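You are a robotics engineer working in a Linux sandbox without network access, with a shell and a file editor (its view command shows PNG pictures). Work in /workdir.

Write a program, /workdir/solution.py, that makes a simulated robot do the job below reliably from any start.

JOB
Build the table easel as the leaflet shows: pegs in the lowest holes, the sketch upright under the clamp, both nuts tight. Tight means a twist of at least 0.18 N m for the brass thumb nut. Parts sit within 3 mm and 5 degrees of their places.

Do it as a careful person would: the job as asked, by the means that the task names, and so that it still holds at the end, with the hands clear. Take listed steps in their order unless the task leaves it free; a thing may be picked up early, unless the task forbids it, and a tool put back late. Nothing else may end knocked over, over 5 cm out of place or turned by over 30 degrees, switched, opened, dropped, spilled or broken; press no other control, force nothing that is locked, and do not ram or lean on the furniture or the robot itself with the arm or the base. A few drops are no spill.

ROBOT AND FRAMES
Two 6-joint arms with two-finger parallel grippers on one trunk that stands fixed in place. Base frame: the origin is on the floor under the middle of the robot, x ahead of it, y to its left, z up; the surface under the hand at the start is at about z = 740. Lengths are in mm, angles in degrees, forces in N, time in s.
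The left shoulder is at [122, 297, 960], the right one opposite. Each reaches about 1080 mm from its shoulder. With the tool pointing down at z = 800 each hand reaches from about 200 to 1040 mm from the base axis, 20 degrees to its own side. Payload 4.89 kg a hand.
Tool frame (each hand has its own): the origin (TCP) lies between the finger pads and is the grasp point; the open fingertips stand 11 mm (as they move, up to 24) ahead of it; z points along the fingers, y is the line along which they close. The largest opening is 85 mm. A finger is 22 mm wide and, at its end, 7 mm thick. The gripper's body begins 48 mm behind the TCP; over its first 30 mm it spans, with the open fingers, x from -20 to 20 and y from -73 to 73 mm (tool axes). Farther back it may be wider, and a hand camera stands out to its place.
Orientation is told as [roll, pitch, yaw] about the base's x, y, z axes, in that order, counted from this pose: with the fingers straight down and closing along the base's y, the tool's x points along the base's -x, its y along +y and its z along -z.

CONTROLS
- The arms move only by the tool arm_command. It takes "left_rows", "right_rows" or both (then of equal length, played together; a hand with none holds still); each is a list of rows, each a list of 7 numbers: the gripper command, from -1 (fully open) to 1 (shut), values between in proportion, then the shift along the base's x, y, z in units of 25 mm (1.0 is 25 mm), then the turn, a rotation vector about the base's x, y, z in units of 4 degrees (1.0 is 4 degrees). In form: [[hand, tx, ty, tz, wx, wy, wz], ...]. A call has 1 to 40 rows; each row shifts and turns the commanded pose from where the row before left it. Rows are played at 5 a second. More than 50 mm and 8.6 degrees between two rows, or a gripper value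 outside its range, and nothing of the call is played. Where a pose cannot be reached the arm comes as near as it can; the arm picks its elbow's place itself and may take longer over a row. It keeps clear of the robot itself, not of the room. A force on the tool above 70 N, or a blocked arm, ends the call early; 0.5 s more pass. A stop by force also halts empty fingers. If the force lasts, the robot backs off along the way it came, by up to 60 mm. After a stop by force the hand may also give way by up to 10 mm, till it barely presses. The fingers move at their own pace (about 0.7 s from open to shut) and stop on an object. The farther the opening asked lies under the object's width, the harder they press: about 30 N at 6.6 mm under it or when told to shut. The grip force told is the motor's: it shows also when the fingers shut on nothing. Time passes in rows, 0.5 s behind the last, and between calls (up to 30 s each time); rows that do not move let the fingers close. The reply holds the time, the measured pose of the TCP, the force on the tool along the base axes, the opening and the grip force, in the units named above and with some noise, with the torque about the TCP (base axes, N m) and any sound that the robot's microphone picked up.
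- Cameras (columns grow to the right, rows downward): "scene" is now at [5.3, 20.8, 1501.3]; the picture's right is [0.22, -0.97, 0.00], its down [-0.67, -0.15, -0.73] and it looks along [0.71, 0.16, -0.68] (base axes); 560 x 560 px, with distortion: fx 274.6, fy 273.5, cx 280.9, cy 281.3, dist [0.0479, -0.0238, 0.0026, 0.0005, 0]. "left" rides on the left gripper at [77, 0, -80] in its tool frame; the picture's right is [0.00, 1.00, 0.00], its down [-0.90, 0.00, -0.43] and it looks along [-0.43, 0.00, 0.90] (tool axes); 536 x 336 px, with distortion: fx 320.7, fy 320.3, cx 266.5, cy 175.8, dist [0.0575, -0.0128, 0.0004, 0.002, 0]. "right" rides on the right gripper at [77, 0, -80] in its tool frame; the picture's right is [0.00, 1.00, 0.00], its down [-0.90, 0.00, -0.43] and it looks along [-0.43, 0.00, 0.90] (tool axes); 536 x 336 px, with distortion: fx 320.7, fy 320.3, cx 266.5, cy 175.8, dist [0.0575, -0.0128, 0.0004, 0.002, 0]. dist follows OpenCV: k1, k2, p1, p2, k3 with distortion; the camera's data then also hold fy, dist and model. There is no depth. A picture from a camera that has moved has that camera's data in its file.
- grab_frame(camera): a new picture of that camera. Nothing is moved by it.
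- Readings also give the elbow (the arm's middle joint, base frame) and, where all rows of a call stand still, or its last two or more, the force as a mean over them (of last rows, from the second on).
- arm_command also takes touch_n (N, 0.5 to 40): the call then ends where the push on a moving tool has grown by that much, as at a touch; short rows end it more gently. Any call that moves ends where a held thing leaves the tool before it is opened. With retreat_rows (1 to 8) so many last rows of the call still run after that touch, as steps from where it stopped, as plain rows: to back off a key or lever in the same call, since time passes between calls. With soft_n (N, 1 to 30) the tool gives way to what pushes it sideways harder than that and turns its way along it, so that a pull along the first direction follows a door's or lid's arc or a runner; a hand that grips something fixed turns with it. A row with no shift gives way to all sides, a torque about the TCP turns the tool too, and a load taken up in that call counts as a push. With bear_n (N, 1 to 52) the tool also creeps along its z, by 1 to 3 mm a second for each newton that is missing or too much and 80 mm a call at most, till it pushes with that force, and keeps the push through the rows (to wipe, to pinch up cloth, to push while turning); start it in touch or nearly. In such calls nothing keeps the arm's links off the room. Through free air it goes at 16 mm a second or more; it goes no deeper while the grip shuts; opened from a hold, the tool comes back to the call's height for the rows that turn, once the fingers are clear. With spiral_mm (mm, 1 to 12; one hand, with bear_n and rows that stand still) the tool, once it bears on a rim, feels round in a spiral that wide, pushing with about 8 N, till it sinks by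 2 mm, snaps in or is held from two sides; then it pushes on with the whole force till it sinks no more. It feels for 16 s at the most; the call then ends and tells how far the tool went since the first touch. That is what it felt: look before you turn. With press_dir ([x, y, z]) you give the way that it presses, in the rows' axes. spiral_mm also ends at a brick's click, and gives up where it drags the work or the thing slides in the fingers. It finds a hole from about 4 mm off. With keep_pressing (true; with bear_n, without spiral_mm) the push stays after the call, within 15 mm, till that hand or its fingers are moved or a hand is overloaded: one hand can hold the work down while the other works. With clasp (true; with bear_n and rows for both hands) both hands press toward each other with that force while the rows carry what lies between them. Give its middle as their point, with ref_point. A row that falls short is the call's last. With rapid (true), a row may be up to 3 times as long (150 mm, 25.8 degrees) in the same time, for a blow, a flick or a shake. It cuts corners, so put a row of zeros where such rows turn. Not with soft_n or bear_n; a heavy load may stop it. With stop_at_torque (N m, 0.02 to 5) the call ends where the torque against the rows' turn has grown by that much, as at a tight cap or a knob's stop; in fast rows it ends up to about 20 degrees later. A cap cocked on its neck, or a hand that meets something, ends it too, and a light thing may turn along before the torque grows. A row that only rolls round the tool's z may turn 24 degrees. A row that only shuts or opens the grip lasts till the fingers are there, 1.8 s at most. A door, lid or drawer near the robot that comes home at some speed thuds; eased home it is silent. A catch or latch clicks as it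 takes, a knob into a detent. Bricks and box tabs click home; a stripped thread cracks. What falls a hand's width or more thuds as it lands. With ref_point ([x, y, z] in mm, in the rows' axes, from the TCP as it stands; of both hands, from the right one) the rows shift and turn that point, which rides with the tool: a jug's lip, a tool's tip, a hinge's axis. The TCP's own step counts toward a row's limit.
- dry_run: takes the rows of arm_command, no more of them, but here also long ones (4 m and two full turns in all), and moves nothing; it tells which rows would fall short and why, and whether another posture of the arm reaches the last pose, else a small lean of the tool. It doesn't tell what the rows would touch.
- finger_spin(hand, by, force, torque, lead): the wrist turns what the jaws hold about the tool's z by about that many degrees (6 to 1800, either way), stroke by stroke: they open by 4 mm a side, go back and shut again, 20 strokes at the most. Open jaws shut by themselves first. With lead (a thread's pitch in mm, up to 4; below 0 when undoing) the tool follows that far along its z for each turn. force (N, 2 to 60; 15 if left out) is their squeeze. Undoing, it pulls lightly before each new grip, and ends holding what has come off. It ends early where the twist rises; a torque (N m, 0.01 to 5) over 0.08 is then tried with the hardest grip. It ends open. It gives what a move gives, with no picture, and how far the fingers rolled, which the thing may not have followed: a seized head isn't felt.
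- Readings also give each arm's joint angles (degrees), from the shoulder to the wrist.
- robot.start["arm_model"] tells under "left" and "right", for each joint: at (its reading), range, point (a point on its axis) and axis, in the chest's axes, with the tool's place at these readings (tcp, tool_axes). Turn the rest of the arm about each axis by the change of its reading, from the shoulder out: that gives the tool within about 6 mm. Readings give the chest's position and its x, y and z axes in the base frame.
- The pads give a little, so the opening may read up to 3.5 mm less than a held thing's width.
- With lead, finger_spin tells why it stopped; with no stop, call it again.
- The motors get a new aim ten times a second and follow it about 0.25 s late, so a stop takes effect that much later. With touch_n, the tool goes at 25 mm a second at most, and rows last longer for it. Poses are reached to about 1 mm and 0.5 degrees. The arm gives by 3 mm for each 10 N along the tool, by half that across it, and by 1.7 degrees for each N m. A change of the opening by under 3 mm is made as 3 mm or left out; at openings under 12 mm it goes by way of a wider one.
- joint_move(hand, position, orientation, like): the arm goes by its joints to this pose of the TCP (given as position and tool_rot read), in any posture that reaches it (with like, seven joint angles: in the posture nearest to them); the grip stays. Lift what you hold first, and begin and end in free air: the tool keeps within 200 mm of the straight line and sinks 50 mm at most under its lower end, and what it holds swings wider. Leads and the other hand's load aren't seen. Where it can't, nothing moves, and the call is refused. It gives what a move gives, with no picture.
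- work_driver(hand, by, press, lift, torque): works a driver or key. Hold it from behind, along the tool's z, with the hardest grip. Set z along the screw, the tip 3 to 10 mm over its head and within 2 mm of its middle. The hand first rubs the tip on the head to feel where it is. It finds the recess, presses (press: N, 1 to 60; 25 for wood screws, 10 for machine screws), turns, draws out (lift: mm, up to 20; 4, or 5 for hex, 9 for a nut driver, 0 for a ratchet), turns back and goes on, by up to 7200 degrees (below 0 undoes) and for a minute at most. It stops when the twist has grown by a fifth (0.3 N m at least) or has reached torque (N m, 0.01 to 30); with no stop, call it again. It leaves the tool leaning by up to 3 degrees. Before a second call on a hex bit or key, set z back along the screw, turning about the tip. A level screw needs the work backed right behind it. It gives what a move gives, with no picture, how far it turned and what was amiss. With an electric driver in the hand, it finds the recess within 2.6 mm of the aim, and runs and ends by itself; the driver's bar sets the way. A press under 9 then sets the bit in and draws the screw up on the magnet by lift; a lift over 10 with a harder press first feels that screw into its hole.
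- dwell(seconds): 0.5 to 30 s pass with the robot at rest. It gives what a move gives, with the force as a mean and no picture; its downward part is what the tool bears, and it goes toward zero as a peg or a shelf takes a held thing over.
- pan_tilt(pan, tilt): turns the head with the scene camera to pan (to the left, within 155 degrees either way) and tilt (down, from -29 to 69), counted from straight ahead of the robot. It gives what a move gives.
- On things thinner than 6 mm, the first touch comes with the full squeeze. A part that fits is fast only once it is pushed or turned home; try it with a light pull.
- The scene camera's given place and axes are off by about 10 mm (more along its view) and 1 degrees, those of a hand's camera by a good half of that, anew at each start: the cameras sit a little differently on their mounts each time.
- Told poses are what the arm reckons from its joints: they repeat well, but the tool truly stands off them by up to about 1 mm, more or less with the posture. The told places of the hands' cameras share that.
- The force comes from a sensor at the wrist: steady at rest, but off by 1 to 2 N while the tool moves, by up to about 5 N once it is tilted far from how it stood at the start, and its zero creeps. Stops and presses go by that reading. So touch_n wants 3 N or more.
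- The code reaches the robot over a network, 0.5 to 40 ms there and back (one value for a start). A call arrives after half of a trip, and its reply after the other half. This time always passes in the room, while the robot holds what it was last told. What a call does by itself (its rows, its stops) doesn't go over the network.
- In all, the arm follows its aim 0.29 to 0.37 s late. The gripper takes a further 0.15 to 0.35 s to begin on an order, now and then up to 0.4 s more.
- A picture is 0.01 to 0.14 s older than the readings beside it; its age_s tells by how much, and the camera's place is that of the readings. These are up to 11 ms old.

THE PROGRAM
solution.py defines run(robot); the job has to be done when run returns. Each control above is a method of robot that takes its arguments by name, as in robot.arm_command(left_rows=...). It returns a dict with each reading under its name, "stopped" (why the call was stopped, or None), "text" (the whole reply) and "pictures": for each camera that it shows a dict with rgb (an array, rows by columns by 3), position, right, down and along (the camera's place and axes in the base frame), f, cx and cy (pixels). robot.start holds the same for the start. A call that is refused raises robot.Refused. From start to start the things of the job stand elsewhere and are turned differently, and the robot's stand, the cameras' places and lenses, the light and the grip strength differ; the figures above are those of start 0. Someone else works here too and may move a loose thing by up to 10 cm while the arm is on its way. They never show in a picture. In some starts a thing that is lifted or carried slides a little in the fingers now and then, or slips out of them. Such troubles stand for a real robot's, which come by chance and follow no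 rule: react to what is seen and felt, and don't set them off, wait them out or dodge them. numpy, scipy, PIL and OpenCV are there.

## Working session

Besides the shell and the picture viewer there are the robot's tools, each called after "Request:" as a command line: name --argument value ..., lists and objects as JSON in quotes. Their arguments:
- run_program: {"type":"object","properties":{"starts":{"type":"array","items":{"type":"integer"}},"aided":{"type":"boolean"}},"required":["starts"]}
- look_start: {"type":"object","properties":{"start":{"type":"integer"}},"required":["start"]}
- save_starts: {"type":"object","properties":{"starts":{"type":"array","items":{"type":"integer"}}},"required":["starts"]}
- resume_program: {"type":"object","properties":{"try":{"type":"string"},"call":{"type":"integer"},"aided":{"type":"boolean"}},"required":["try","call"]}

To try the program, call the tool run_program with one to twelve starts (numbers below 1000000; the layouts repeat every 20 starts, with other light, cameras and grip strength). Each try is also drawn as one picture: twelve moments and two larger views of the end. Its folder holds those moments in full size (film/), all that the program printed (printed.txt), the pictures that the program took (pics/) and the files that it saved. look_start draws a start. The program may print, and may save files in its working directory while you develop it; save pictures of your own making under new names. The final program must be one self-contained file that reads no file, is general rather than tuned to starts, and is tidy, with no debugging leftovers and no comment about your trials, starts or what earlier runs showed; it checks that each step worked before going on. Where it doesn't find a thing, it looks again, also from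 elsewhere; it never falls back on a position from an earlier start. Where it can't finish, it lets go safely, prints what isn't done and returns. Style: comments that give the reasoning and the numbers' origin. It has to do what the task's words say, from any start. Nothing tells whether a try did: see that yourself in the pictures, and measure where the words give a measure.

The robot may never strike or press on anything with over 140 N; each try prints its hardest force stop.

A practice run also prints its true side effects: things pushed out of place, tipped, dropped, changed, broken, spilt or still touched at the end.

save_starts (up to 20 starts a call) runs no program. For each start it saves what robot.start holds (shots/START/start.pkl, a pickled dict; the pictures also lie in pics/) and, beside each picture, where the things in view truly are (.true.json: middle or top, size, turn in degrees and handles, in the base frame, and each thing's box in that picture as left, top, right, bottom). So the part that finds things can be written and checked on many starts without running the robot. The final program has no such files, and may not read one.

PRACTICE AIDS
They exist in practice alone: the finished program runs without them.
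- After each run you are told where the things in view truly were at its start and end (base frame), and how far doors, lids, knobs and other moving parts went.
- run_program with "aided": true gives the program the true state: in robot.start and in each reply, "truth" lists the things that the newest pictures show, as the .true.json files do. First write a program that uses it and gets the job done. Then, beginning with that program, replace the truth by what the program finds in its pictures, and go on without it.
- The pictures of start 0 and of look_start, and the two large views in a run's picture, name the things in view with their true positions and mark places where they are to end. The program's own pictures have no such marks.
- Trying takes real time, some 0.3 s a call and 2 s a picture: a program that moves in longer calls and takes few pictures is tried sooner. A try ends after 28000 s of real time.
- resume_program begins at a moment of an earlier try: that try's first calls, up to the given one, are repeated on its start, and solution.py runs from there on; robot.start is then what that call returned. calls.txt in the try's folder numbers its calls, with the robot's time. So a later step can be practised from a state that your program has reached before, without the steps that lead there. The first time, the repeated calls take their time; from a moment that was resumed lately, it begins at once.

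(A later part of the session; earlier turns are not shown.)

View /workdir/m0.png

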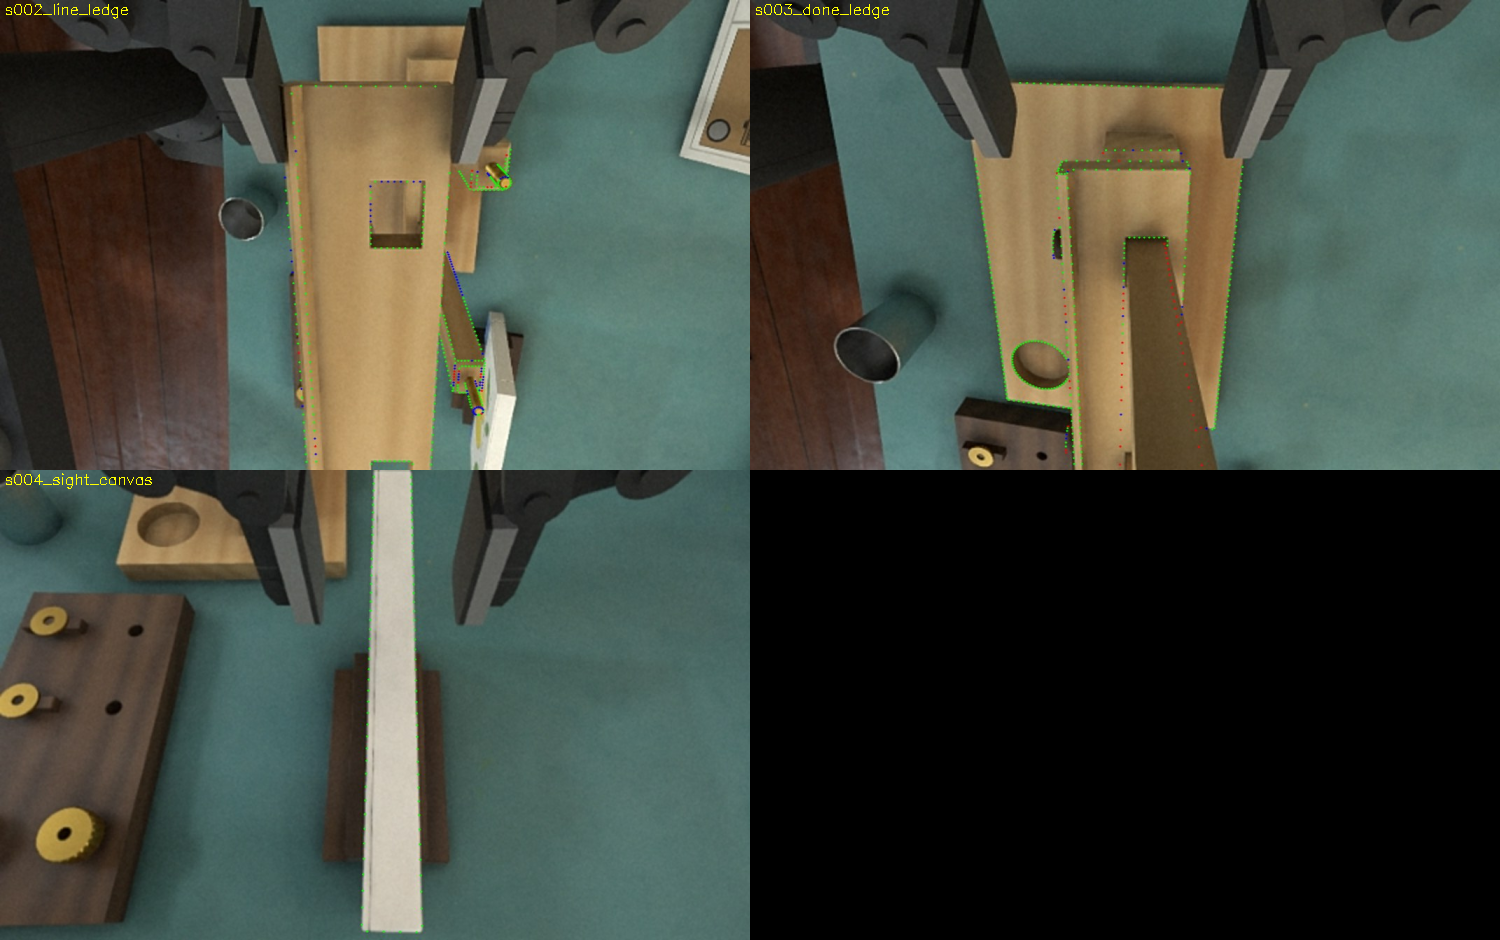

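View /workdir/runs/017_start39/film.png

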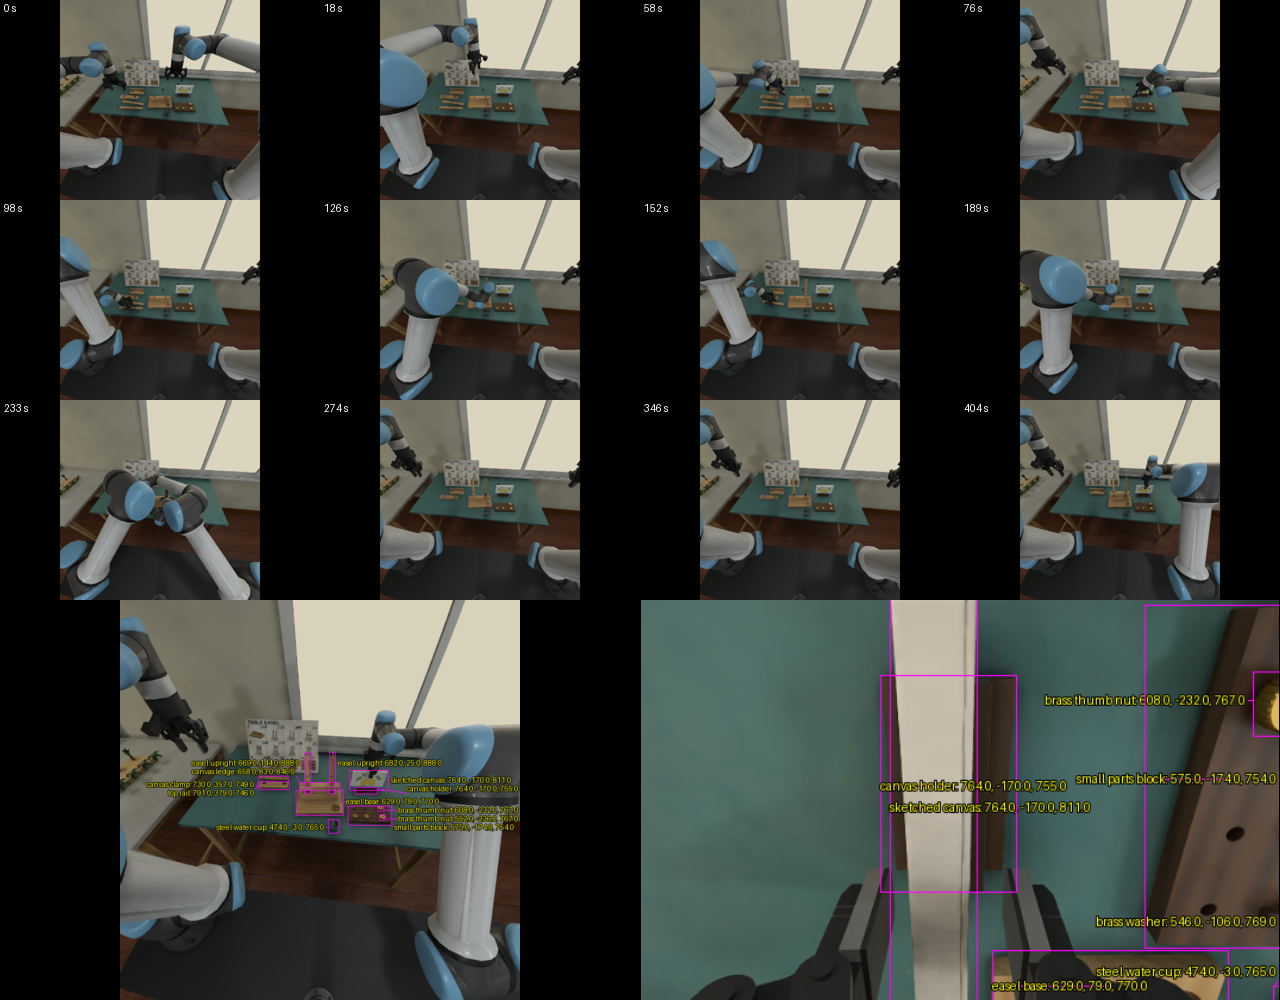

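```bash
cd /workdir/dev; ls; wc -l p*.py x_dev.py build.py; cat build.py; cat x_dev.py
```

```text
build.py
fixL.pkl
geo.py
lay0.pkl
lay1.pkl
lay10.pkl
lay11.pkl
lay12.pkl
lay13.pkl
lay14.pkl
lay15.pkl
lay16.pkl
lay17.pkl
lay18.pkl
lay19.pkl
lay2.pkl
lay3.pkl
lay4.pkl
lay5.pkl
lay6.pkl
lay7.pkl
lay8.pkl
lay9.pkl
layouts.py
lib0.py
m1.py
m2.py
m3.py
m4.py
meas.py
mont.py
offline.py
p1_geometry.py
p2_shapes.py
p3_parts.py
p4_fit.py
p5_arm.py
p6_room.py
p7_sight.py
p8_hands.py
p9_job.py
t_brass.py
t_cal.py
t_cal2.py
t_cal3.py
t_col.py
t_find.py
t_ik.py
t_lab.py
t_plan.py
t_reach.py
x1.py
x2.py
x3.py
x4.py
x5.py
x_common.py
x_dev.py
   89 p1_geometry.py
   96 p2_shapes.py
  152 p3_parts.py
  150 p4_fit.py
  198 p5_arm.py
  155 p6_room.py
  203 p7_sight.py
  208 p8_hands.py
  468 p9_job.py
   24 x_dev.py
   16 build.py
 1759 total
# build.py [final] [strict] [stop=N] [resume=TRY:STEP] [extra files]
import sys,glob,pickle,base64
src=''.join(open(p).read() for p in sorted(glob.glob('/workdir/dev/p[0-9]*_*.py')))
args=sys.argv[1:]; kv=dict(a.split('=') for a in args if '=' in a)
if 'final' in args: src=''.join(l for l in src.splitlines(True) if not l.rstrip().endswith('#DEV'))
else:
    res=None
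    if 'resume' in kv:
        t,k=kv['resume'].split(':'); raw=open(f'/workdir/runs/{t}/state_{int(k):02d}.pkl','rb').read(); res=base64.b64encode(raw).decode()
        tm=pickle.loads(raw)['time']; calls=[l.split() for l in open(f'/workdir/runs/{t}/calls.txt')]
        print('resume at call',[c for c in calls if abs(float(c[1])-tm)<.16],tm)
    src+='\n\n'+open('/workdir/dev/x_dev.py').read()+f'\nSTRICT={"strict" in args}\nSTOP={kv.get("stop",99)}\nRESUME={res!r}\n'
    for e in args:
        if e.endswith('.py'): src+='\n\n'+open('/workdir/dev/'+e).read()
open('/workdir/solution.py','w').write(src)
print(len(src.splitlines()),'lines')
import pickle,os,time,base64
np.set_printoptions(precision=2,suppress=True,linewidth=200)
DEV={'n':0,'W':None,'shots':True}
def log(*a):
    W=DEV['W']; t=max(x.reply['time_s'] for x in W.arms) if W else 0
    print('%6.1f'%t,*[('%.2f'%x if isinstance(x,float) else x) for x in a],flush=True)
def shot(name,v,things,screens=(),s=2):
    if not DEV['shots']: return
    im=cv2.resize(v.rgb[:,:,::-1],None,fx=s,fy=s,interpolation=cv2.INTER_CUBIC)
    for th in things:
        t=Trace(v,th.shape,inv(v.pose)@th.pose,[*screens,*[b for o in things if o is not th for b in o.solids()]]).search(2.5); m=t.match(np.zeros(len(t.uv)),1)[0]
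        for p,mm in zip(t.uv,m): cv2.circle(im,tuple((((p+.5)*s-.5)*16).round().astype(int)),14,(0,255,0) if abs(mm)<.7 else (255,0,0) if abs(mm)<2 else (0,0,255),-1,cv2.LINE_AA,4)
    DEV['n']+=1; cv2.imwrite('s%03d_%s.jpg'%(DEV['n'],name),im,[cv2.IMWRITE_JPEG_QUALITY,88])
def extra(a): return [l for l in a.reply['text'].split('\n') if not l.startswith(('left','right','chest','head','time_s'))] or ''
def checkpoint(W,step):
    st=dict(step=step,table=W.table,top=W.top,things=[(t.kind,t.pose,t.place) for t in W.things],arms=[(a.mount,a.teal,a.opening,a.aim) for a in W.arms],time=max(x.reply['time_s'] for x in W.arms))
    pickle.dump(st,open('state_%02d.pkl'%step,'wb')); log('== checkpoint',step)
def restore(W,st):
    W.table,W.top=st['table'],st['top']; W.things=[]
    for k,p,pl in st['things']:
        t=Thing(k,p); t.place=pl; W.things.append(t)
        if k=='base': W.base=t
    for a,(m,te,o,aim) in zip(W.arms,st['arms']): a.mount,a.teal,a.opening,a.aim=m,te,o,aim
    return st['step']
```

```bash
cd /workdir/dev; cat p1_geometry.py p2_shapes.py p3_parts.py
```

```text
import collections
import copy
import functools
import itertools

import cv2
import numpy as np
from scipy import ndimage
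from scipy.spatial.distance import cdist
from scipy.spatial.transform import Rotation

# ---------------------------------------------------------------------------
# Poses: 4 x 4 matrices, lengths in mm, angles in degrees.
# ---------------------------------------------------------------------------
X, Y, Z = np.eye(3)


def unit(v):
    v = np.asarray(v, float)
    return v / np.linalg.norm(v, axis=-1, keepdims=True)


def shift(x=0.0, y=0.0, z=0.0):
    T = np.eye(4)
    T[:3, 3] = x, y, z
    return T


def turn(rotvec):
    T = np.eye(4)
    T[:3, :3] = cv2.Rodrigues(np.radians(np.asarray(rotvec, float)))[0]
    return T


def rx(a):
    return turn(X * a)


def ry(a):
    return turn(Y * a)


def rz(a):
    return turn(Z * a)


def inv(T):
    out = np.eye(4)
    out[:3, :3] = T[:3, :3].T
    out[:3, 3] = -T[:3, :3].T @ T[:3, 3]
    return out


def apply(T, points):
    return np.asarray(points, float) @ T[:3, :3].T + T[:3, 3]


def rotvec_of(T):
    return Rotation.from_matrix(T[:3, :3]).as_rotvec(degrees=True)


def twist(v):
    """The pose that shifts by v[:3] and turns by the rotation vector v[3:]."""
    T = turn(v[3:])
    T[:3, 3] = v[:3]
    return T


def untwist(T):
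    return np.r_[T[:3, 3], rotvec_of(T)]


def moved(T, offset):
    """T shifted along the base's axes."""
    return shift(*offset) @ T


def gap(A, B):
    """Distance and angle between two poses."""
    d = untwist(inv(A) @ B)
    return np.linalg.norm(d[:3]), np.linalg.norm(d[3:])


def heading(v):
    return np.degrees(np.arctan2(v[1], v[0]))


def wrap(angle):
    return (angle + 180.0) % 360.0 - 180.0


# ---------------------------------------------------------------------------
# Shapes: the edges by which a thing is seen, and the solids by which it hides
# other things and stands in the hand's way.
# ---------------------------------------------------------------------------
class Shape:
    def __init__(self):
        self.samples = []   # point, tangent, normals of the two faces at the edge
        self.rounds = []    # cylinders and cones, whose outline depends on the viewpoint
        self.solids = []    # (pose, half sizes) of boxes

    def edge(self, a, b, n1, n2=None, step=4.0):
        a, b = np.asarray(a, float), np.asarray(b, float)
        length = np.linalg.norm(b - a)
        n = max(3, int(length / step))
        inset = min(1.5, 0.2 * length) / length     # corners blur into the next edge
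        for t in np.linspace(inset, 1 - inset, n):
            self.samples.append(np.r_[a + t * (b - a), (b - a) / length, n1, n1 if n2 is None else n2])

    def box(self, size, pose, skip=()):
        """A box; skip names faces or pairs of faces ("-z", "+y+z") that show no edges."""
        half = np.asarray(size, float) / 2
        self.solids.append((pose, half))
        for i, j in ((0, 1), (0, 2), (1, 2)):
            k = 3 - i - j
            for si, sj in itertools.product((-1, 1), repeat=2):
                fi, fj = "-+"[si > 0] + "xyz"[i], "-+"[sj > 0] + "xyz"[j]
                if fi in skip or fj in skip or fi + fj in skip:
                    continue
                ends = np.zeros((2, 3))
                ends[:, i], ends[:, j], ends[:, k] = si * half[i], sj * half[j], (-half[k], half[k])
                self.edge(*apply(pose, ends), si * pose[:3, i], sj * pose[:3, j])

    def rim(self, pose, width, depth):
        """The rim of a square hole in the face whose outward normal is the pose's z."""
        corners = apply(pose, np.array([[-1, -1, 0], [1, -1, 0], [1, 1, 0], [-1, 1, 0]]) * [width / 2, depth / 2, 0])
        for a, b in zip(corners, np.roll(corners, -1, 0)):
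            self.edge(a, b, pose[:3, 2], step=2.0)

    def ring(self, pose, diameter, outer=False):
        """A round edge in the face whose outward normal is the pose's z."""
        for a in np.linspace(0, 2 * np.pi, int(np.clip(1.6 * diameter, 16, 56)), endpoint=False):
            out = pose[:3, :3] @ [np.cos(a), np.sin(a), 0]
            n = pose[:3, 2]
            self.samples.append(np.r_[pose[:3, 3] + out * diameter / 2, np.cross(n, out), n, out if outer else n])

    def round(self, pose, z0, z1, d0, d1=None):
        """The side of a cylinder or cone along the pose's z."""
        d1 = d0 if d1 is None else d1
        self.rounds.append((pose, z0, z1, d0 / 2, d1 / 2))

    def seen_from(self, eye):
        """Edge points and tangents that face an eye given in the shape's frame."""
        if not isinstance(self.samples, np.ndarray):
            self.samples = np.array(self.samples).reshape(-1, 12)
        s = self.samples
        to_eye = unit(eye - s[:, :3])
        s = s[np.maximum((s[:, 6:9] * to_eye).sum(1), (s[:, 9:12] * to_eye).sum(1)) > 0.12]
        rows = [s[:, :6]]
        for pose, z0, z1, r0, r1 in self.rounds:
            e = apply(inv(pose), eye)
            dist = np.hypot(e[0], e[1])
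            r_eye = r0 + (r1 - r0) * (e[2] - z0) / (z1 - z0)
            if dist < 1.2 * abs(r_eye) + 0.2 * abs(e[2] - z0):
                continue
            t = np.linspace(0.1, 0.9, max(4, int((z1 - z0) / 2)))[:, None]
            for side in (-1, 1):
                a = np.arctan2(e[1], e[0]) + side * np.arccos(r_eye / dist)
                p0, p1 = apply(pose, [[r * np.cos(a), r * np.sin(a), z] for r, z in ((r0, z0), (r1, z1))])
                rows.append(np.c_[p0 + t * (p1 - p0), np.tile(unit(p1 - p0), (len(t), 1))])
        rows = np.vstack(rows)
        return rows[:, :3], rows[:, 3:]


def hidden(points, eye, solids, grow=-0.3):
    """Which points lie behind one of the boxes, seen from the eye."""
    out = np.zeros(len(points), bool)
    for pose, half in solids:
        back = inv(pose)
        p, e = apply(back, points), apply(back, eye)
        d = e - p
        d[np.abs(d) < 1e-9] = 1e-9
        t0, t1 = (-half - grow - p) / d, (half + grow - p) / d
        near, far = np.minimum(t0, t1).max(1), np.maximum(t0, t1).min(1)
        out |= (near < far) & (far > 0) & (near < 1)
    return out


def placed(shape, pose):
    """The shape's solids at a pose."""
    return [(pose @ p, half) for p, half in shape.solids]


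def corners(pose, half):
    return apply(pose, list(itertools.product(*[(-h, h) for h in half])))


# ---------------------------------------------------------------------------
# The kit. Sizes were measured on the parts; places follow the leaflet.
# In each part's frame x runs along the easel's width, -y is the front and z is up.
# ---------------------------------------------------------------------------
SPAN = 60.0             # the uprights stand this far to each side of the middle
SOCKET_DEPTH = 35.0
POST = 235.0            # an upright's wood; its stud goes on to STUD_TIP
STUD_TIP = 257.0
LOW_HOLE = 68.0         # the lowest of three peg holes, 35 mm apart
BOARD = 12.0            # thickness of ledge, clamp and rail
LEDGE_Z = LOW_HOLE + 7  # the ledge lies on the pegs' 14 mm heads
CANVAS = np.array([178.0, 16.0, 127.0])
SOCKETS = shift(0, 28.8, 55.5) @ rx(-10)            # top of the base's block, leaning back
FEET = SOCKETS @ shift(0, 0, -SOCKET_DEPTH)         # heights on the easel count from here
RECESS = shift(82, -50, 18)
FLIP = rx(180)
ROUND = ("peg", "washer", "nut", "cup")
SEATS = {                                           # where the block keeps its small parts
    "nut": [shift(60, -28, 20), shift(60, 28, 20)],
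    "washer": [shift(-70, -24, 28), shift(-15, -24, 28)],
    "peg": [shift(-70, 24, 4), shift(-15, 24, 4)],
}


def base_shape():
    s = Shape()
    s.box((240, 160, 18), shift(0, 0, 9))
    s.box((190, 38, 44), SOCKETS @ shift(0, 0, -22), skip=("-z",))
    for side in (-1, 1):
        s.rim(SOCKETS @ shift(side * SPAN), 22.5, 16.5)
    s.ring(RECESS, 44.4)
    return s


def upright_shape():
    s = Shape()
    s.box((22, 16, POST - 4), shift(0, 0, POST / 2), skip=("-z", "+z"))
    for z, up in ((0, -1), (POST, 1)):      # the ends have 2 mm chamfers
        for side in (-1, 1):
            s.edge((-9, 6 * side, z), (9, 6 * side, z), up * Z, unit((0, side, up)), step=2)
            s.edge((9 * side, -6, z), (9 * side, 6, z), up * Z, unit((side, 0, up)), step=2)
            s.edge((-11, 8 * side, z - 2 * up), (11, 8 * side, z - 2 * up), side * Y, unit((0, side, up)), step=2)
            s.edge((11 * side, -8, z - 2 * up), (11 * side, 8, z - 2 * up), side * X, unit((side, 0, up)), step=2)
    for k in range(3):
        for side in (-1, 1):
            s.ring(shift(0, 8 * side, LOW_HOLE + 35 * k) @ rx(-90 * side), 8.2)
    s.round(shift(), POST, STUD_TIP - 1, 5.6)
    s.ring(shift(0, 0, STUD_TIP), 5.0, outer=True)
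    s.solids.append((shift(0, 0, (POST + STUD_TIP) / 2 - 1), np.array([2.0, 2.0, 11.5])))
    return s


def slider_shape(length):
    """Ledge or clamp; the origin is on the board's underside, between the square holes."""
    s = Shape()
    for side in (-1, 1):
        s.rim(shift(side * SPAN, 0, BOARD), 23, 17)
        s.rim(shift(side * SPAN) @ FLIP, 23, 17)
    if length == 200:       # the ledge: one lip, on top at the front
        s.box((length, 50, BOARD), shift(0, -9, 6), skip=("-y+z",))
        s.box((length, 3.8, 5.4), shift(0, -32, 14.7), skip=("-z",))
    else:                   # the clamp: two lips underneath
        s.box((length, 50, BOARD), shift(0, -9, 6), skip=("-y-z", "+y-z"))
        for y in (-32, 14):
            s.box((length, 3.8, 5.4), shift(0, y, -2.7), skip=("+z",))
    return s


def rail_shape():
    s = Shape()
    s.box((170, 24, BOARD), shift(0, 0, 6))
    for side in (-1, 1):
        s.ring(shift(side * SPAN, 0, BOARD), 7.9)
        s.ring(shift(side * SPAN) @ FLIP, 7.9)
    return s


def turned_shape(*sections, bore=None):
    """A round part from (z0, z1, d0, d1) sections; its solids are the inscribed boxes."""
    s = Shape()
    for z0, z1, d0, d1 in sections:
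        if z1 - z0 > 3:
            s.round(shift(), z0, z1, d0, d1)
        s.ring(shift(0, 0, z0) @ FLIP, d0, outer=True)
        s.ring(shift(0, 0, z1), d1, outer=True)
        for a in (0, 30, 60):
            s.solids.append((shift(0, 0, (z0 + z1) / 2) @ rz(a), np.array([0.35 * d0, 0.35 * d0, (z1 - z0) / 2])))
    if bore:
        s.ring(shift(0, 0, sections[0][0]) @ FLIP, bore)
        s.ring(shift(0, 0, sections[-1][1]), bore)
    return s


def peg_shape():
    """The origin is at the tip of the 16 mm pin. The head's ends are rounded by 1 mm."""
    return turned_shape((0.5, 16, 7.7, 7.7), (16.5, 47.3, 13.8, 13.8))


def cup_shape():
    """The polished wall mirrors the table, so only the rim is a dependable edge."""
    s = Shape()
    s.ring(shift(0, 0, 49.3), 48.0, outer=True)
    s.ring(shift(0, 0, 49.6), 45.0)
    for a in (0, 30, 60):
        s.solids.append((shift(0, 0, 24) @ rz(a), np.array([16.0, 16.0, 24.0])))
    return s


def plain_shape(size, lift=0.0):
    s = Shape()
    s.box(size, shift(0, 0, lift + size[2] / 2))
    return s


def leaflet_shape():
    """A card that leans back by 32 degrees, and the foot plate behind it."""
    s = Shape()
    s.box((425, 2, 312), rx(-32) @ shift(0, 1, 156), skip=("+y",))
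    s.solids.append((shift(0, 75, 2), np.array([212.0, 75.0, 2.0])))
    return s


def block_shape():
    """The small parts' block, with a ridge under each washer."""
    s = plain_shape((200, 100, 20))
    s.solids += [(seat @ shift(0, 0, -4), np.array([4.0, 18.0, 4.0])) for seat in SEATS["washer"]]
    return s


def holder_shape():
    s = plain_shape((120, 70, 8))
    s.solids.append((shift(0, 0, 15), np.array([60.0, 16.0, 15.0])))
    return s


SHAPES = {
    "base": base_shape(),
    "upright": upright_shape(),
    "peg": peg_shape(),
    "ledge": slider_shape(200),
    "canvas": plain_shape(CANVAS),
    "clamp": slider_shape(164),
    "rail": rail_shape(),
    "washer": turned_shape((0, 2, 21, 21), bore=6.4),
    "nut": turned_shape((0, 4, 14, 14), (4, 15, 25.6, 25.6), bore=6.0),
    "cup": cup_shape(),
    "block": block_shape(),
    "holder": holder_shape(),
    "leaflet": leaflet_shape(),
}
```

```bash
cd /workdir/dev; cat p4_fit.py p5_arm.py
```

```text
# ---------------------------------------------------------------------------
# Pictures, and fitting a shape's edges to them.
# ---------------------------------------------------------------------------
class View:
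    """A hand camera's picture, with its lens and its pose."""

    def __init__(self, picture, arm):
        self.rgb = np.asarray(picture["rgb"])
        self.size = np.array(self.rgb.shape[1::-1])
        self.f = np.array([picture["f"], picture.get("fy", picture["f"])])
        self.c = np.array([picture["cx"], picture["cy"]])
        self.dist = np.asarray(picture.get("dist", np.zeros(5)), float)
        self.arm, self.tool, self.width = arm, arm.pose, arm.width
        self.hang()
        # Brightness and two colour differences. Colour weighs double: it tells things
        # apart, while brightness also steps at shadows.
        r, g, b = np.moveaxis(cv2.GaussianBlur(self.rgb.astype(np.float32), (0, 0), 0.6), 2, 0)
        self.tones = np.dstack([(r + g + b) / 3, r - g, 0.5 * (r + g) - b])

    def hang(self):
        """Set the pose by the arm's camera mount, and mark the pixels that show the fingers.
        The camera's told place strays from the told TCP by about 2 mm, whichever way the
        hand is turned. The fingers go by the TCP, so the camera is hung on that."""
        self.pose = self.tool @ self.arm.mount
        self.blind = self.covered([(self.tool @ T, half) for T, half in finger_boxes(self.width)], 3)

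    def covered(self, solids, border):
        """The pixels that the boxes cover, with a border."""
        mask = np.zeros(self.rgb.shape[:2], np.uint8)
        for solid in solids:
            points = apply(inv(self.pose), corners(*solid))
            if points[:, 2].min() > 10:
                cv2.fillConvexPoly(mask, cv2.convexHull(self.pixels(points).astype(np.int32)), 1)
        return cv2.dilate(mask, np.ones((2 * border + 1,) * 2, np.uint8)) > 0

    def tints(self):
        """Logarithms of red over green, blue over green and green. A camera's colour cast
        and gain only add a constant to each."""
        r, g, b = np.moveaxis(np.log(cv2.GaussianBlur(self.rgb.astype(np.float32), (0, 0), 0.8) + 4), 2, 0)
        return np.dstack([r - g, b - g, g])

    def pixels(self, in_camera):
        x, y = (in_camera[:, :2] / np.maximum(in_camera[:, 2:], 1.0)).T
        k1, k2, p1, p2, k3 = self.dist
        r2 = np.minimum(x * x + y * y, 2.5)
        radial = 1 + r2 * (k1 + r2 * (k2 + r2 * k3))
        return np.c_[x * radial + 2 * p1 * x * y + p2 * (r2 + 2 * x * x),
                     y * radial + p1 * (r2 + 2 * y * y) + 2 * p2 * x * y] * self.f + self.c

    def project(self, points):
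        return self.pixels(apply(inv(self.pose), np.reshape(points, (-1, 3))))

    def shows(self, uv, border=3):
        ok = ((uv > border) & (uv < self.size - 1 - border)).all(1)
        ok[ok] = ~self.blind[uv[ok, 1].round().astype(int), uv[ok, 0].round().astype(int)]
        return ok

    def rays(self, uv):
        lens = np.array([[self.f[0], 0, self.c[0]], [0, self.f[1], self.c[1]], [0, 0, 1]])
        p = cv2.undistortPoints(np.reshape(uv, (-1, 1, 2)).astype(float), lens, self.dist).reshape(-1, 2)
        return unit(np.c_[p, np.ones(len(p))] @ self.pose[:3, :3].T)

    def at_height(self, uv, z):
        rays = self.rays(uv)
        return self.pose[:3, 3] + rays * ((z - self.pose[2, 3]) / rays[:, 2:])

    def steps(self, uv, normal, reach):
        """The steepness of the picture along each normal, every half pixel."""
        offsets = np.arange(-reach - 1, reach + 1.01, 0.5)
        tangent = normal[:, ::-1] * [-1, 1]
        profile = 0
        for side in (-1.2, 0, 1.2):
            grid = (uv + side * tangent)[:, None] + offsets[:, None] * normal[:, None]
            profile = profile + cv2.remap(self.tones, grid.astype(np.float32), None, cv2.INTER_CUBIC,
                                          borderMode=cv2.BORDER_REPLICATE) / 3
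        return offsets[2:-2], np.linalg.norm(profile[:, 4:] - profile[:, :-4], axis=2) / 2


class Trace:
    """The edge points of one shape in one picture, each with the steps found near it."""
    FAINT = 2.5     # grey levels a pixel: wood grain and the cameras' noise stay under this

    def __init__(self, view, shape, in_camera, screens=()):
        self.view = view
        eye = inv(in_camera)[:3, 3]
        points, tangents = shape.seen_from(eye)
        cam = apply(in_camera, points)
        uv = view.pixels(cam)
        along = view.pixels(apply(in_camera, points + 0.5 * tangents)) - uv
        keep = (cam[:, 2] > 30) & view.shows(uv) & (np.linalg.norm(along, axis=1) * cam[:, 2] > 0.15 * view.f[0])
        keep[keep] = ~hidden(points[keep], eye, shape.solids)
        keep[keep] = ~hidden(apply(view.pose, cam[keep]), view.pose[:3, 3], screens, 0.8)
        self.points, self.uv = points[keep], uv[keep]
        self.normal = unit(along[keep])[:, ::-1] * [-1, 1]

    def search(self, reach):
        """Keep the three steepest steps within reach of each point."""
        self.found = np.full((len(self.uv), 3), 1e3)
        self.steep = np.zeros((len(self.uv), 3))
        if len(self.uv):
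            offsets, s = self.view.steps(self.uv, self.normal, reach)
            a, b, c = s[:, :-2], s[:, 1:-1], s[:, 2:]
            peaks = np.where((b >= a) & (b > c) & (b > self.FAINT), b, 0)
            where = offsets[1:-1] + 0.25 * (a - c) / np.minimum(a - 2 * b + c, -1e-6)
            best = np.argsort(-peaks, 1)[:, :3]
            self.steep = np.take_along_axis(peaks, best, 1)
            self.found = np.where(self.steep > 0, np.take_along_axis(where, best, 1), 1e3)
        return self

    def across(self, in_camera):
        return ((self.view.pixels(apply(in_camera, self.points)) - self.uv) * self.normal).sum(1)

    def match(self, across, scale):
        """Each point's distance to its likeliest step, and a weight that discounts strays."""
        miss = self.found - across[:, None]
        weight = self.steep / (self.steep + 8) / (1 + (miss / scale) ** 2) ** 2
        best = weight.argmax(1)[:, None]
        return np.take_along_axis(miss, best, 1)[:, 0], np.take_along_axis(weight, best, 1)[:, 0]


def adjust(sightings, poses, sigma, reaches=(8, 4, 2.5)):
    """Fit parameters so that shapes meet the edges in pictures.

    sightings: (view, shape, screens) each; poses(x): each shape's pose in its
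    camera's frame; sigma: how far each parameter may be off beforehand.
    Returns the parameters and the last traces with their misses.
    """
    sigma = np.asarray(sigma, float)
    x = np.zeros(len(sigma))
    for reach in reaches:
        traces = [Trace(view, shape, T, screens).search(reach)
                  for (view, shape, screens), T in zip(sightings, poses(x))]

        def across(at):
            return [t.across(T) for t, T in zip(traces, poses(at))]

        start, x0 = np.concatenate(across(x)), x.copy()
        slope = np.array([(np.concatenate(across(x + 0.01 * e)) - start) / 0.01 for e in np.eye(len(x))]).T
        cuts = np.cumsum([len(t.uv) for t in traces])[:-1]
        for scale in np.geomspace(0.8 * reach, 0.25 * reach, 6):
            now = np.split(start + slope @ (x - x0), cuts)
            miss, weight = map(np.concatenate, zip(*[t.match(a, scale) for t, a in zip(traces, now)]))
            # Neighbouring points share their errors, so each counts as good to 1 px only.
            normal = slope.T @ (slope * weight[:, None]) + np.diag(sigma ** -2)
            x = x + np.linalg.solve(normal, slope.T @ (weight * miss) - x / sigma ** 2)
    for t, a in zip(traces, across(x)):
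        t.miss = t.match(a, 1.0)[0]
    return x, traces


# ---------------------------------------------------------------------------
# One arm: its kinematics, the room it takes, and its moves.
# ---------------------------------------------------------------------------
DOWN = np.diag([-1.0, 1.0, -1.0, 1.0])      # the tool at roll = pitch = yaw = 0
CAMERA = shift(77, 0, -80)                  # the hand camera's mount in the tool frame
CAMERA[:3, :3] = np.array([Y, unit((-0.903, 0, -0.43)), unit((-0.43, 0, 0.903))]).T


class Trouble(Exception):
    """A step did not work out; the text says how."""


def tip_reach(width):
    """How far the fingertips stand ahead of the TCP: 11 mm open, 24 mm nearly shut,
    swinging on 57 mm links in between."""
    return 24 - 57 + np.sqrt(57 ** 2 - (width / 2 - 6.3) ** 2)


def finger_boxes(width):
    """Pad, finger and knuckle on each side, as boxes in the tool frame."""
    tip, y = tip_reach(width), width / 2
    return [(shift(0, side * (y + dy), tip + dz), np.array(half)) for side in (-1, 1)
            for dy, dz, half in ((3.7, -19, (11, 3.7, 19)), (10, -22, (8, 4, 17)), (16, -53, (18, 16, 18)))]


def pad_shape(width):
    """The edges of the finger pads' inner faces, short of their rounded corners."""
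    s, tip = Shape(), tip_reach(width)
    for side in (-1, 1):
        y = side * (width / 2 + 0.1)
        for x in (-11, 11):
            s.edge((x, y, tip - 32), (x, y, tip - 4), -side * Y, step=1.5)
        s.edge((-8, y, tip), (8, y, tip), -side * Y, step=1.5)
        s.edge((11, y + side * 1.0, tip - 1.2), (11, y + side * 6.2, tip - 1.2), X, step=0.5)
    return s


@functools.lru_cache(maxsize=64)
def hand_balls(width):
    """The gripper as balls (x, y, z, radius) in the tool frame."""
    tip, y = tip_reach(width), width / 2
    balls = [(0, 0, -68, 22), (0, 0, -108, 40), (0, 0, -140, 42), (0, 0, -185, 42),   # body and flange
             (-42, 0, -88, 17), (-42, 0, -106, 17), (55, 0, -100, 10), (81, 0, -89, 20)]  # boxes, camera
    for side in (-1, 1):
        balls += [(x, side * (y + 3.5), tip - back, 3.5) for x in (-7.5, 0, 7.5) for back in (3.5, 12, 22)]
        balls += [(0, side * (y + 8), tip - 14, 7), (0, side * (y + 8), tip - 26, 8), (0, side * 25, -68, 21)]
        for x in (-7, 7):
            balls += [(x, side * (y + 14), tip - 46, 12), (x, side * (38 + 0.28 * width), -50 - 0.1 * width, 12),
                      (x, side * (46 + 0.17 * width), -66 - 0.12 * width, 12)]
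    return np.array(balls)


def between(A, B, step=25.0, angle=7.0, spin=0):
    """Poses from A (left out) to B: the TCP goes straight, the tool's axis swings the short
    way, and the tool rolls about that axis, by spin whole turns more than it must."""
    axis = np.cross(A[:3, 2], B[:3, 2])
    swing = np.degrees(np.arctan2(np.linalg.norm(axis), A[:3, 2] @ B[:3, 2]))
    axis = axis / (np.linalg.norm(axis) + 1e-12)
    roll = heading((inv(turn(axis * swing) @ A) @ B)[:3, 0]) + 360 * spin
    n = max(1, int(np.ceil(max(np.linalg.norm(B[:3, 3] - A[:3, 3]) / step, np.hypot(swing, roll) / angle))))
    poses = []
    for t in np.arange(1, n + 1) / n:
        T = turn(axis * swing * t) @ A @ rz(roll * t)
        T[:3, 3] = (1 - t) * A[:3, 3] + t * B[:3, 3]
        poses.append(T)
    return poses


def angle_about(axis, a, b):
    a, b = a - axis * (a @ axis), b - axis * (b @ axis)
    return np.degrees(np.arctan2(axis @ np.cross(a, b), a @ b))


class Arm:
    def __init__(self, robot, side):
        self.robot, self.side = robot, side
        self.sign = 1 if side == "left" else -1
        model = robot.start["arm_model"][side]
        chest = shift(*robot.start["chest position"])
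        chest[:3, :3] = np.array(robot.start["chest axes"]).T
        used = [0, 1, 3, 4, 5, 6]       # the model's third joint is a fixed dummy
        self.at = np.array(model["at"])[used]
        self.range = np.array(model["range"])[used]
        self.points = apply(chest, np.array(model["point"])[used])
        self.axes = unit(np.array(model["axis"])[used] @ chest[:3, :3].T)
        self.tool = shift(*model["tcp"])
        self.tool[:3, :3] = np.array(model["tool_axes"]).T
        self.tool = chest @ self.tool
        self.mount = CAMERA             # the camera's pose in the tool frame, until it is measured
        self.teal = None                # the tints of the table top in this camera
        self.opening = 85.0             # as asked for
        self.rest = shift(470, 460 * self.sign, 1160) @ DOWN    # where it waits, clear of the work
        self.load = self.grip = None    # the thing in the fingers, and how it is held
        self.way_out = None             # in close quarters: the pose to back straight out to
        self.read(robot.start)
        self.aim = self.pose

    def read(self, reply):
        self.reply = reply
        self.pose = Rotation.from_euler("xyz", reply[self.side + "_tool_rot"], degrees=True).as_rotvec(degrees=True)
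        self.pose = shift(*reply[self.side + "_position"]) @ turn(self.pose) @ DOWN
        self.force = np.array(reply.get(self.side + "_mean force", reply[self.side + "_contact_force"]), float)
        self.torque = np.array(reply[self.side + "_ft_torque"], float)
        self.width = float(reply[self.side + "_width"])
        self.squeeze = float(reply[self.side + "_gripper_force"])
        return reply

    def posture(self, T):
        """Joint angles for a tool pose, with the elbow and wrist bent as at the start, and
        the points along the arm; None where the pose is out of reach."""
        up, lift, _, _, cross, roll = self.axes
        p = self.points
        wrist0 = p[5] + roll * ((p[4] - p[5]) @ roll)       # where the last two axes meet
        wrist = apply(T @ inv(self.tool), wrist0)
        offset, out = (wrist0 - p[0]) @ lift, (wrist - p[0])[:2]
        if np.linalg.norm(out) < abs(offset) + 80:
            return None
        pan = (heading(out) + np.degrees(np.arccos(offset / np.linalg.norm(out))) - heading(lift)) * up[2]
        swivel = shift(*p[0]) @ turn(up * pan) @ shift(*-p[0])
        T, wrist = inv(swivel) @ T, apply(inv(swivel), wrist)
        z0, z = self.tool[:3, 2], T[:3, 2]
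        if abs(z @ lift) > 0.94:        # within 20 degrees of the wrist's singular pose
            return None
        pitch = angle_about(lift, np.cross(lift, z0), np.cross(lift, z))
        tilt = turn(lift * pitch)
        bend = angle_about(cross, z0, tilt[:3, :3].T @ z)
        spin = angle_about(roll, self.tool[:3, 0], (tilt @ turn(cross * bend))[:3, :3].T @ T[:3, 0])
        fore_end = wrist + apply(tilt, p[3] - wrist0)
        upper, fore, span = (v - lift * (v @ lift) for v in (p[2] - p[1], p[3] - p[2], fore_end - p[1]))
        a, b, c = (np.linalg.norm(v) for v in (upper, fore, span))
        if not abs(a - b) < c < a + b:
            return None
        elbow = np.degrees(np.arccos((c * c - a * a - b * b) / (2 * a * b))) - angle_about(lift, upper, fore)
        shoulder = angle_about(lift, upper + apply(turn(lift * elbow), fore), span)
        change = np.array([pan, shoulder, elbow, (pitch - shoulder - elbow) * (self.axes[3] @ lift), bend, spin])
        middle = self.range.mean(1)
        q = middle + wrap(self.at + change - middle)
        knee = p[1] + apply(turn(lift * shoulder), p[2] - p[1])
        chain = [knee + lift * ((p[3] - p[2]) @ lift), fore_end, wrist + apply(tilt, p[4] - wrist0), wrist]
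        return q, apply(swivel, chain)

    def slack(self, q):
        """Degrees left to the nearest joint stop. A straight elbow counts as one from 12
        degrees before: there the model's 6 mm of doubt matter."""
        return min((q - self.range[:, 0] - [0, 0, 10, 0, 0, 0]).min(), (self.range[:, 1] - q).min())

    def balls(self, T, width, chain):
        """Hand, wrist and forearm as balls in the base frame."""
        hand = hand_balls(width)
        links = [np.c_[np.linspace(a, b, n), np.full(n, 52.0)]
                 for a, b, n in zip(chain, chain[1:], (8, 3, 3))]
        return np.vstack([np.c_[apply(T, hand[:, :3]), hand[:, 3]]] + links)

    def rows(self, poses):
        rows, last = [], self.aim
        for T in poses:
            rows.append([1 - self.opening / 42.5, *(T[:3, 3] - last[:3, 3]) / 25, *rotvec_of(T @ inv(last)) / 4])
            last = T
        return [[float(v) for v in row] for row in rows]

    def play(self, poses, **options):
        """Run through the poses; returns why the arm stopped early, or None."""
        for i in range(0, len(poses), 40):
            chunk = poses[i:i + 40]
            reply = self.read(self.robot.arm_command(**{self.side + "_rows": self.rows(chunk)}, **options))
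            self.aim = chunk[-1]
            # A push bends the arm by up to 0.3 mm a newton; any more is a shortfall.
            off, askew = gap(self.aim, self.pose)
            short = off > 6 + 0.35 * np.linalg.norm(self.force) or askew > 4
            if reply["stopped"] or short or "bear_n" in options:
                self.aim = self.pose
            if reply["stopped"] or (short and "bear_n" not in options):
                return reply["stopped"] or "the arm fell short"
        return None

    def line(self, T, step=25.0, rest=0, **options):
        """Go straight to T, then stand for some rows, which gives a mean force."""
        return self.play(between(self.aim, T, step) + [T] * rest, **options)

    def settle(self, T):
        """Go to T and take out the millimetre by which the arm stops off its aim."""
        aim = T
        for _ in range(4):
            stopped = self.line(aim, 5, rest=1)
            miss = T[:3, 3] - self.pose[:3, 3]
            if stopped or not 0.3 < np.linalg.norm(miss) < 3:
                break
            aim = moved(aim, miss)
        return stopped

    def jaws(self, opening):
        self.opening = float(np.clip(opening, 0, 85))
        self.play([self.aim] * 3)

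    def look(self):
        return View(self.robot.grab_frame(camera=self.side)["pictures"][self.side], self)
```

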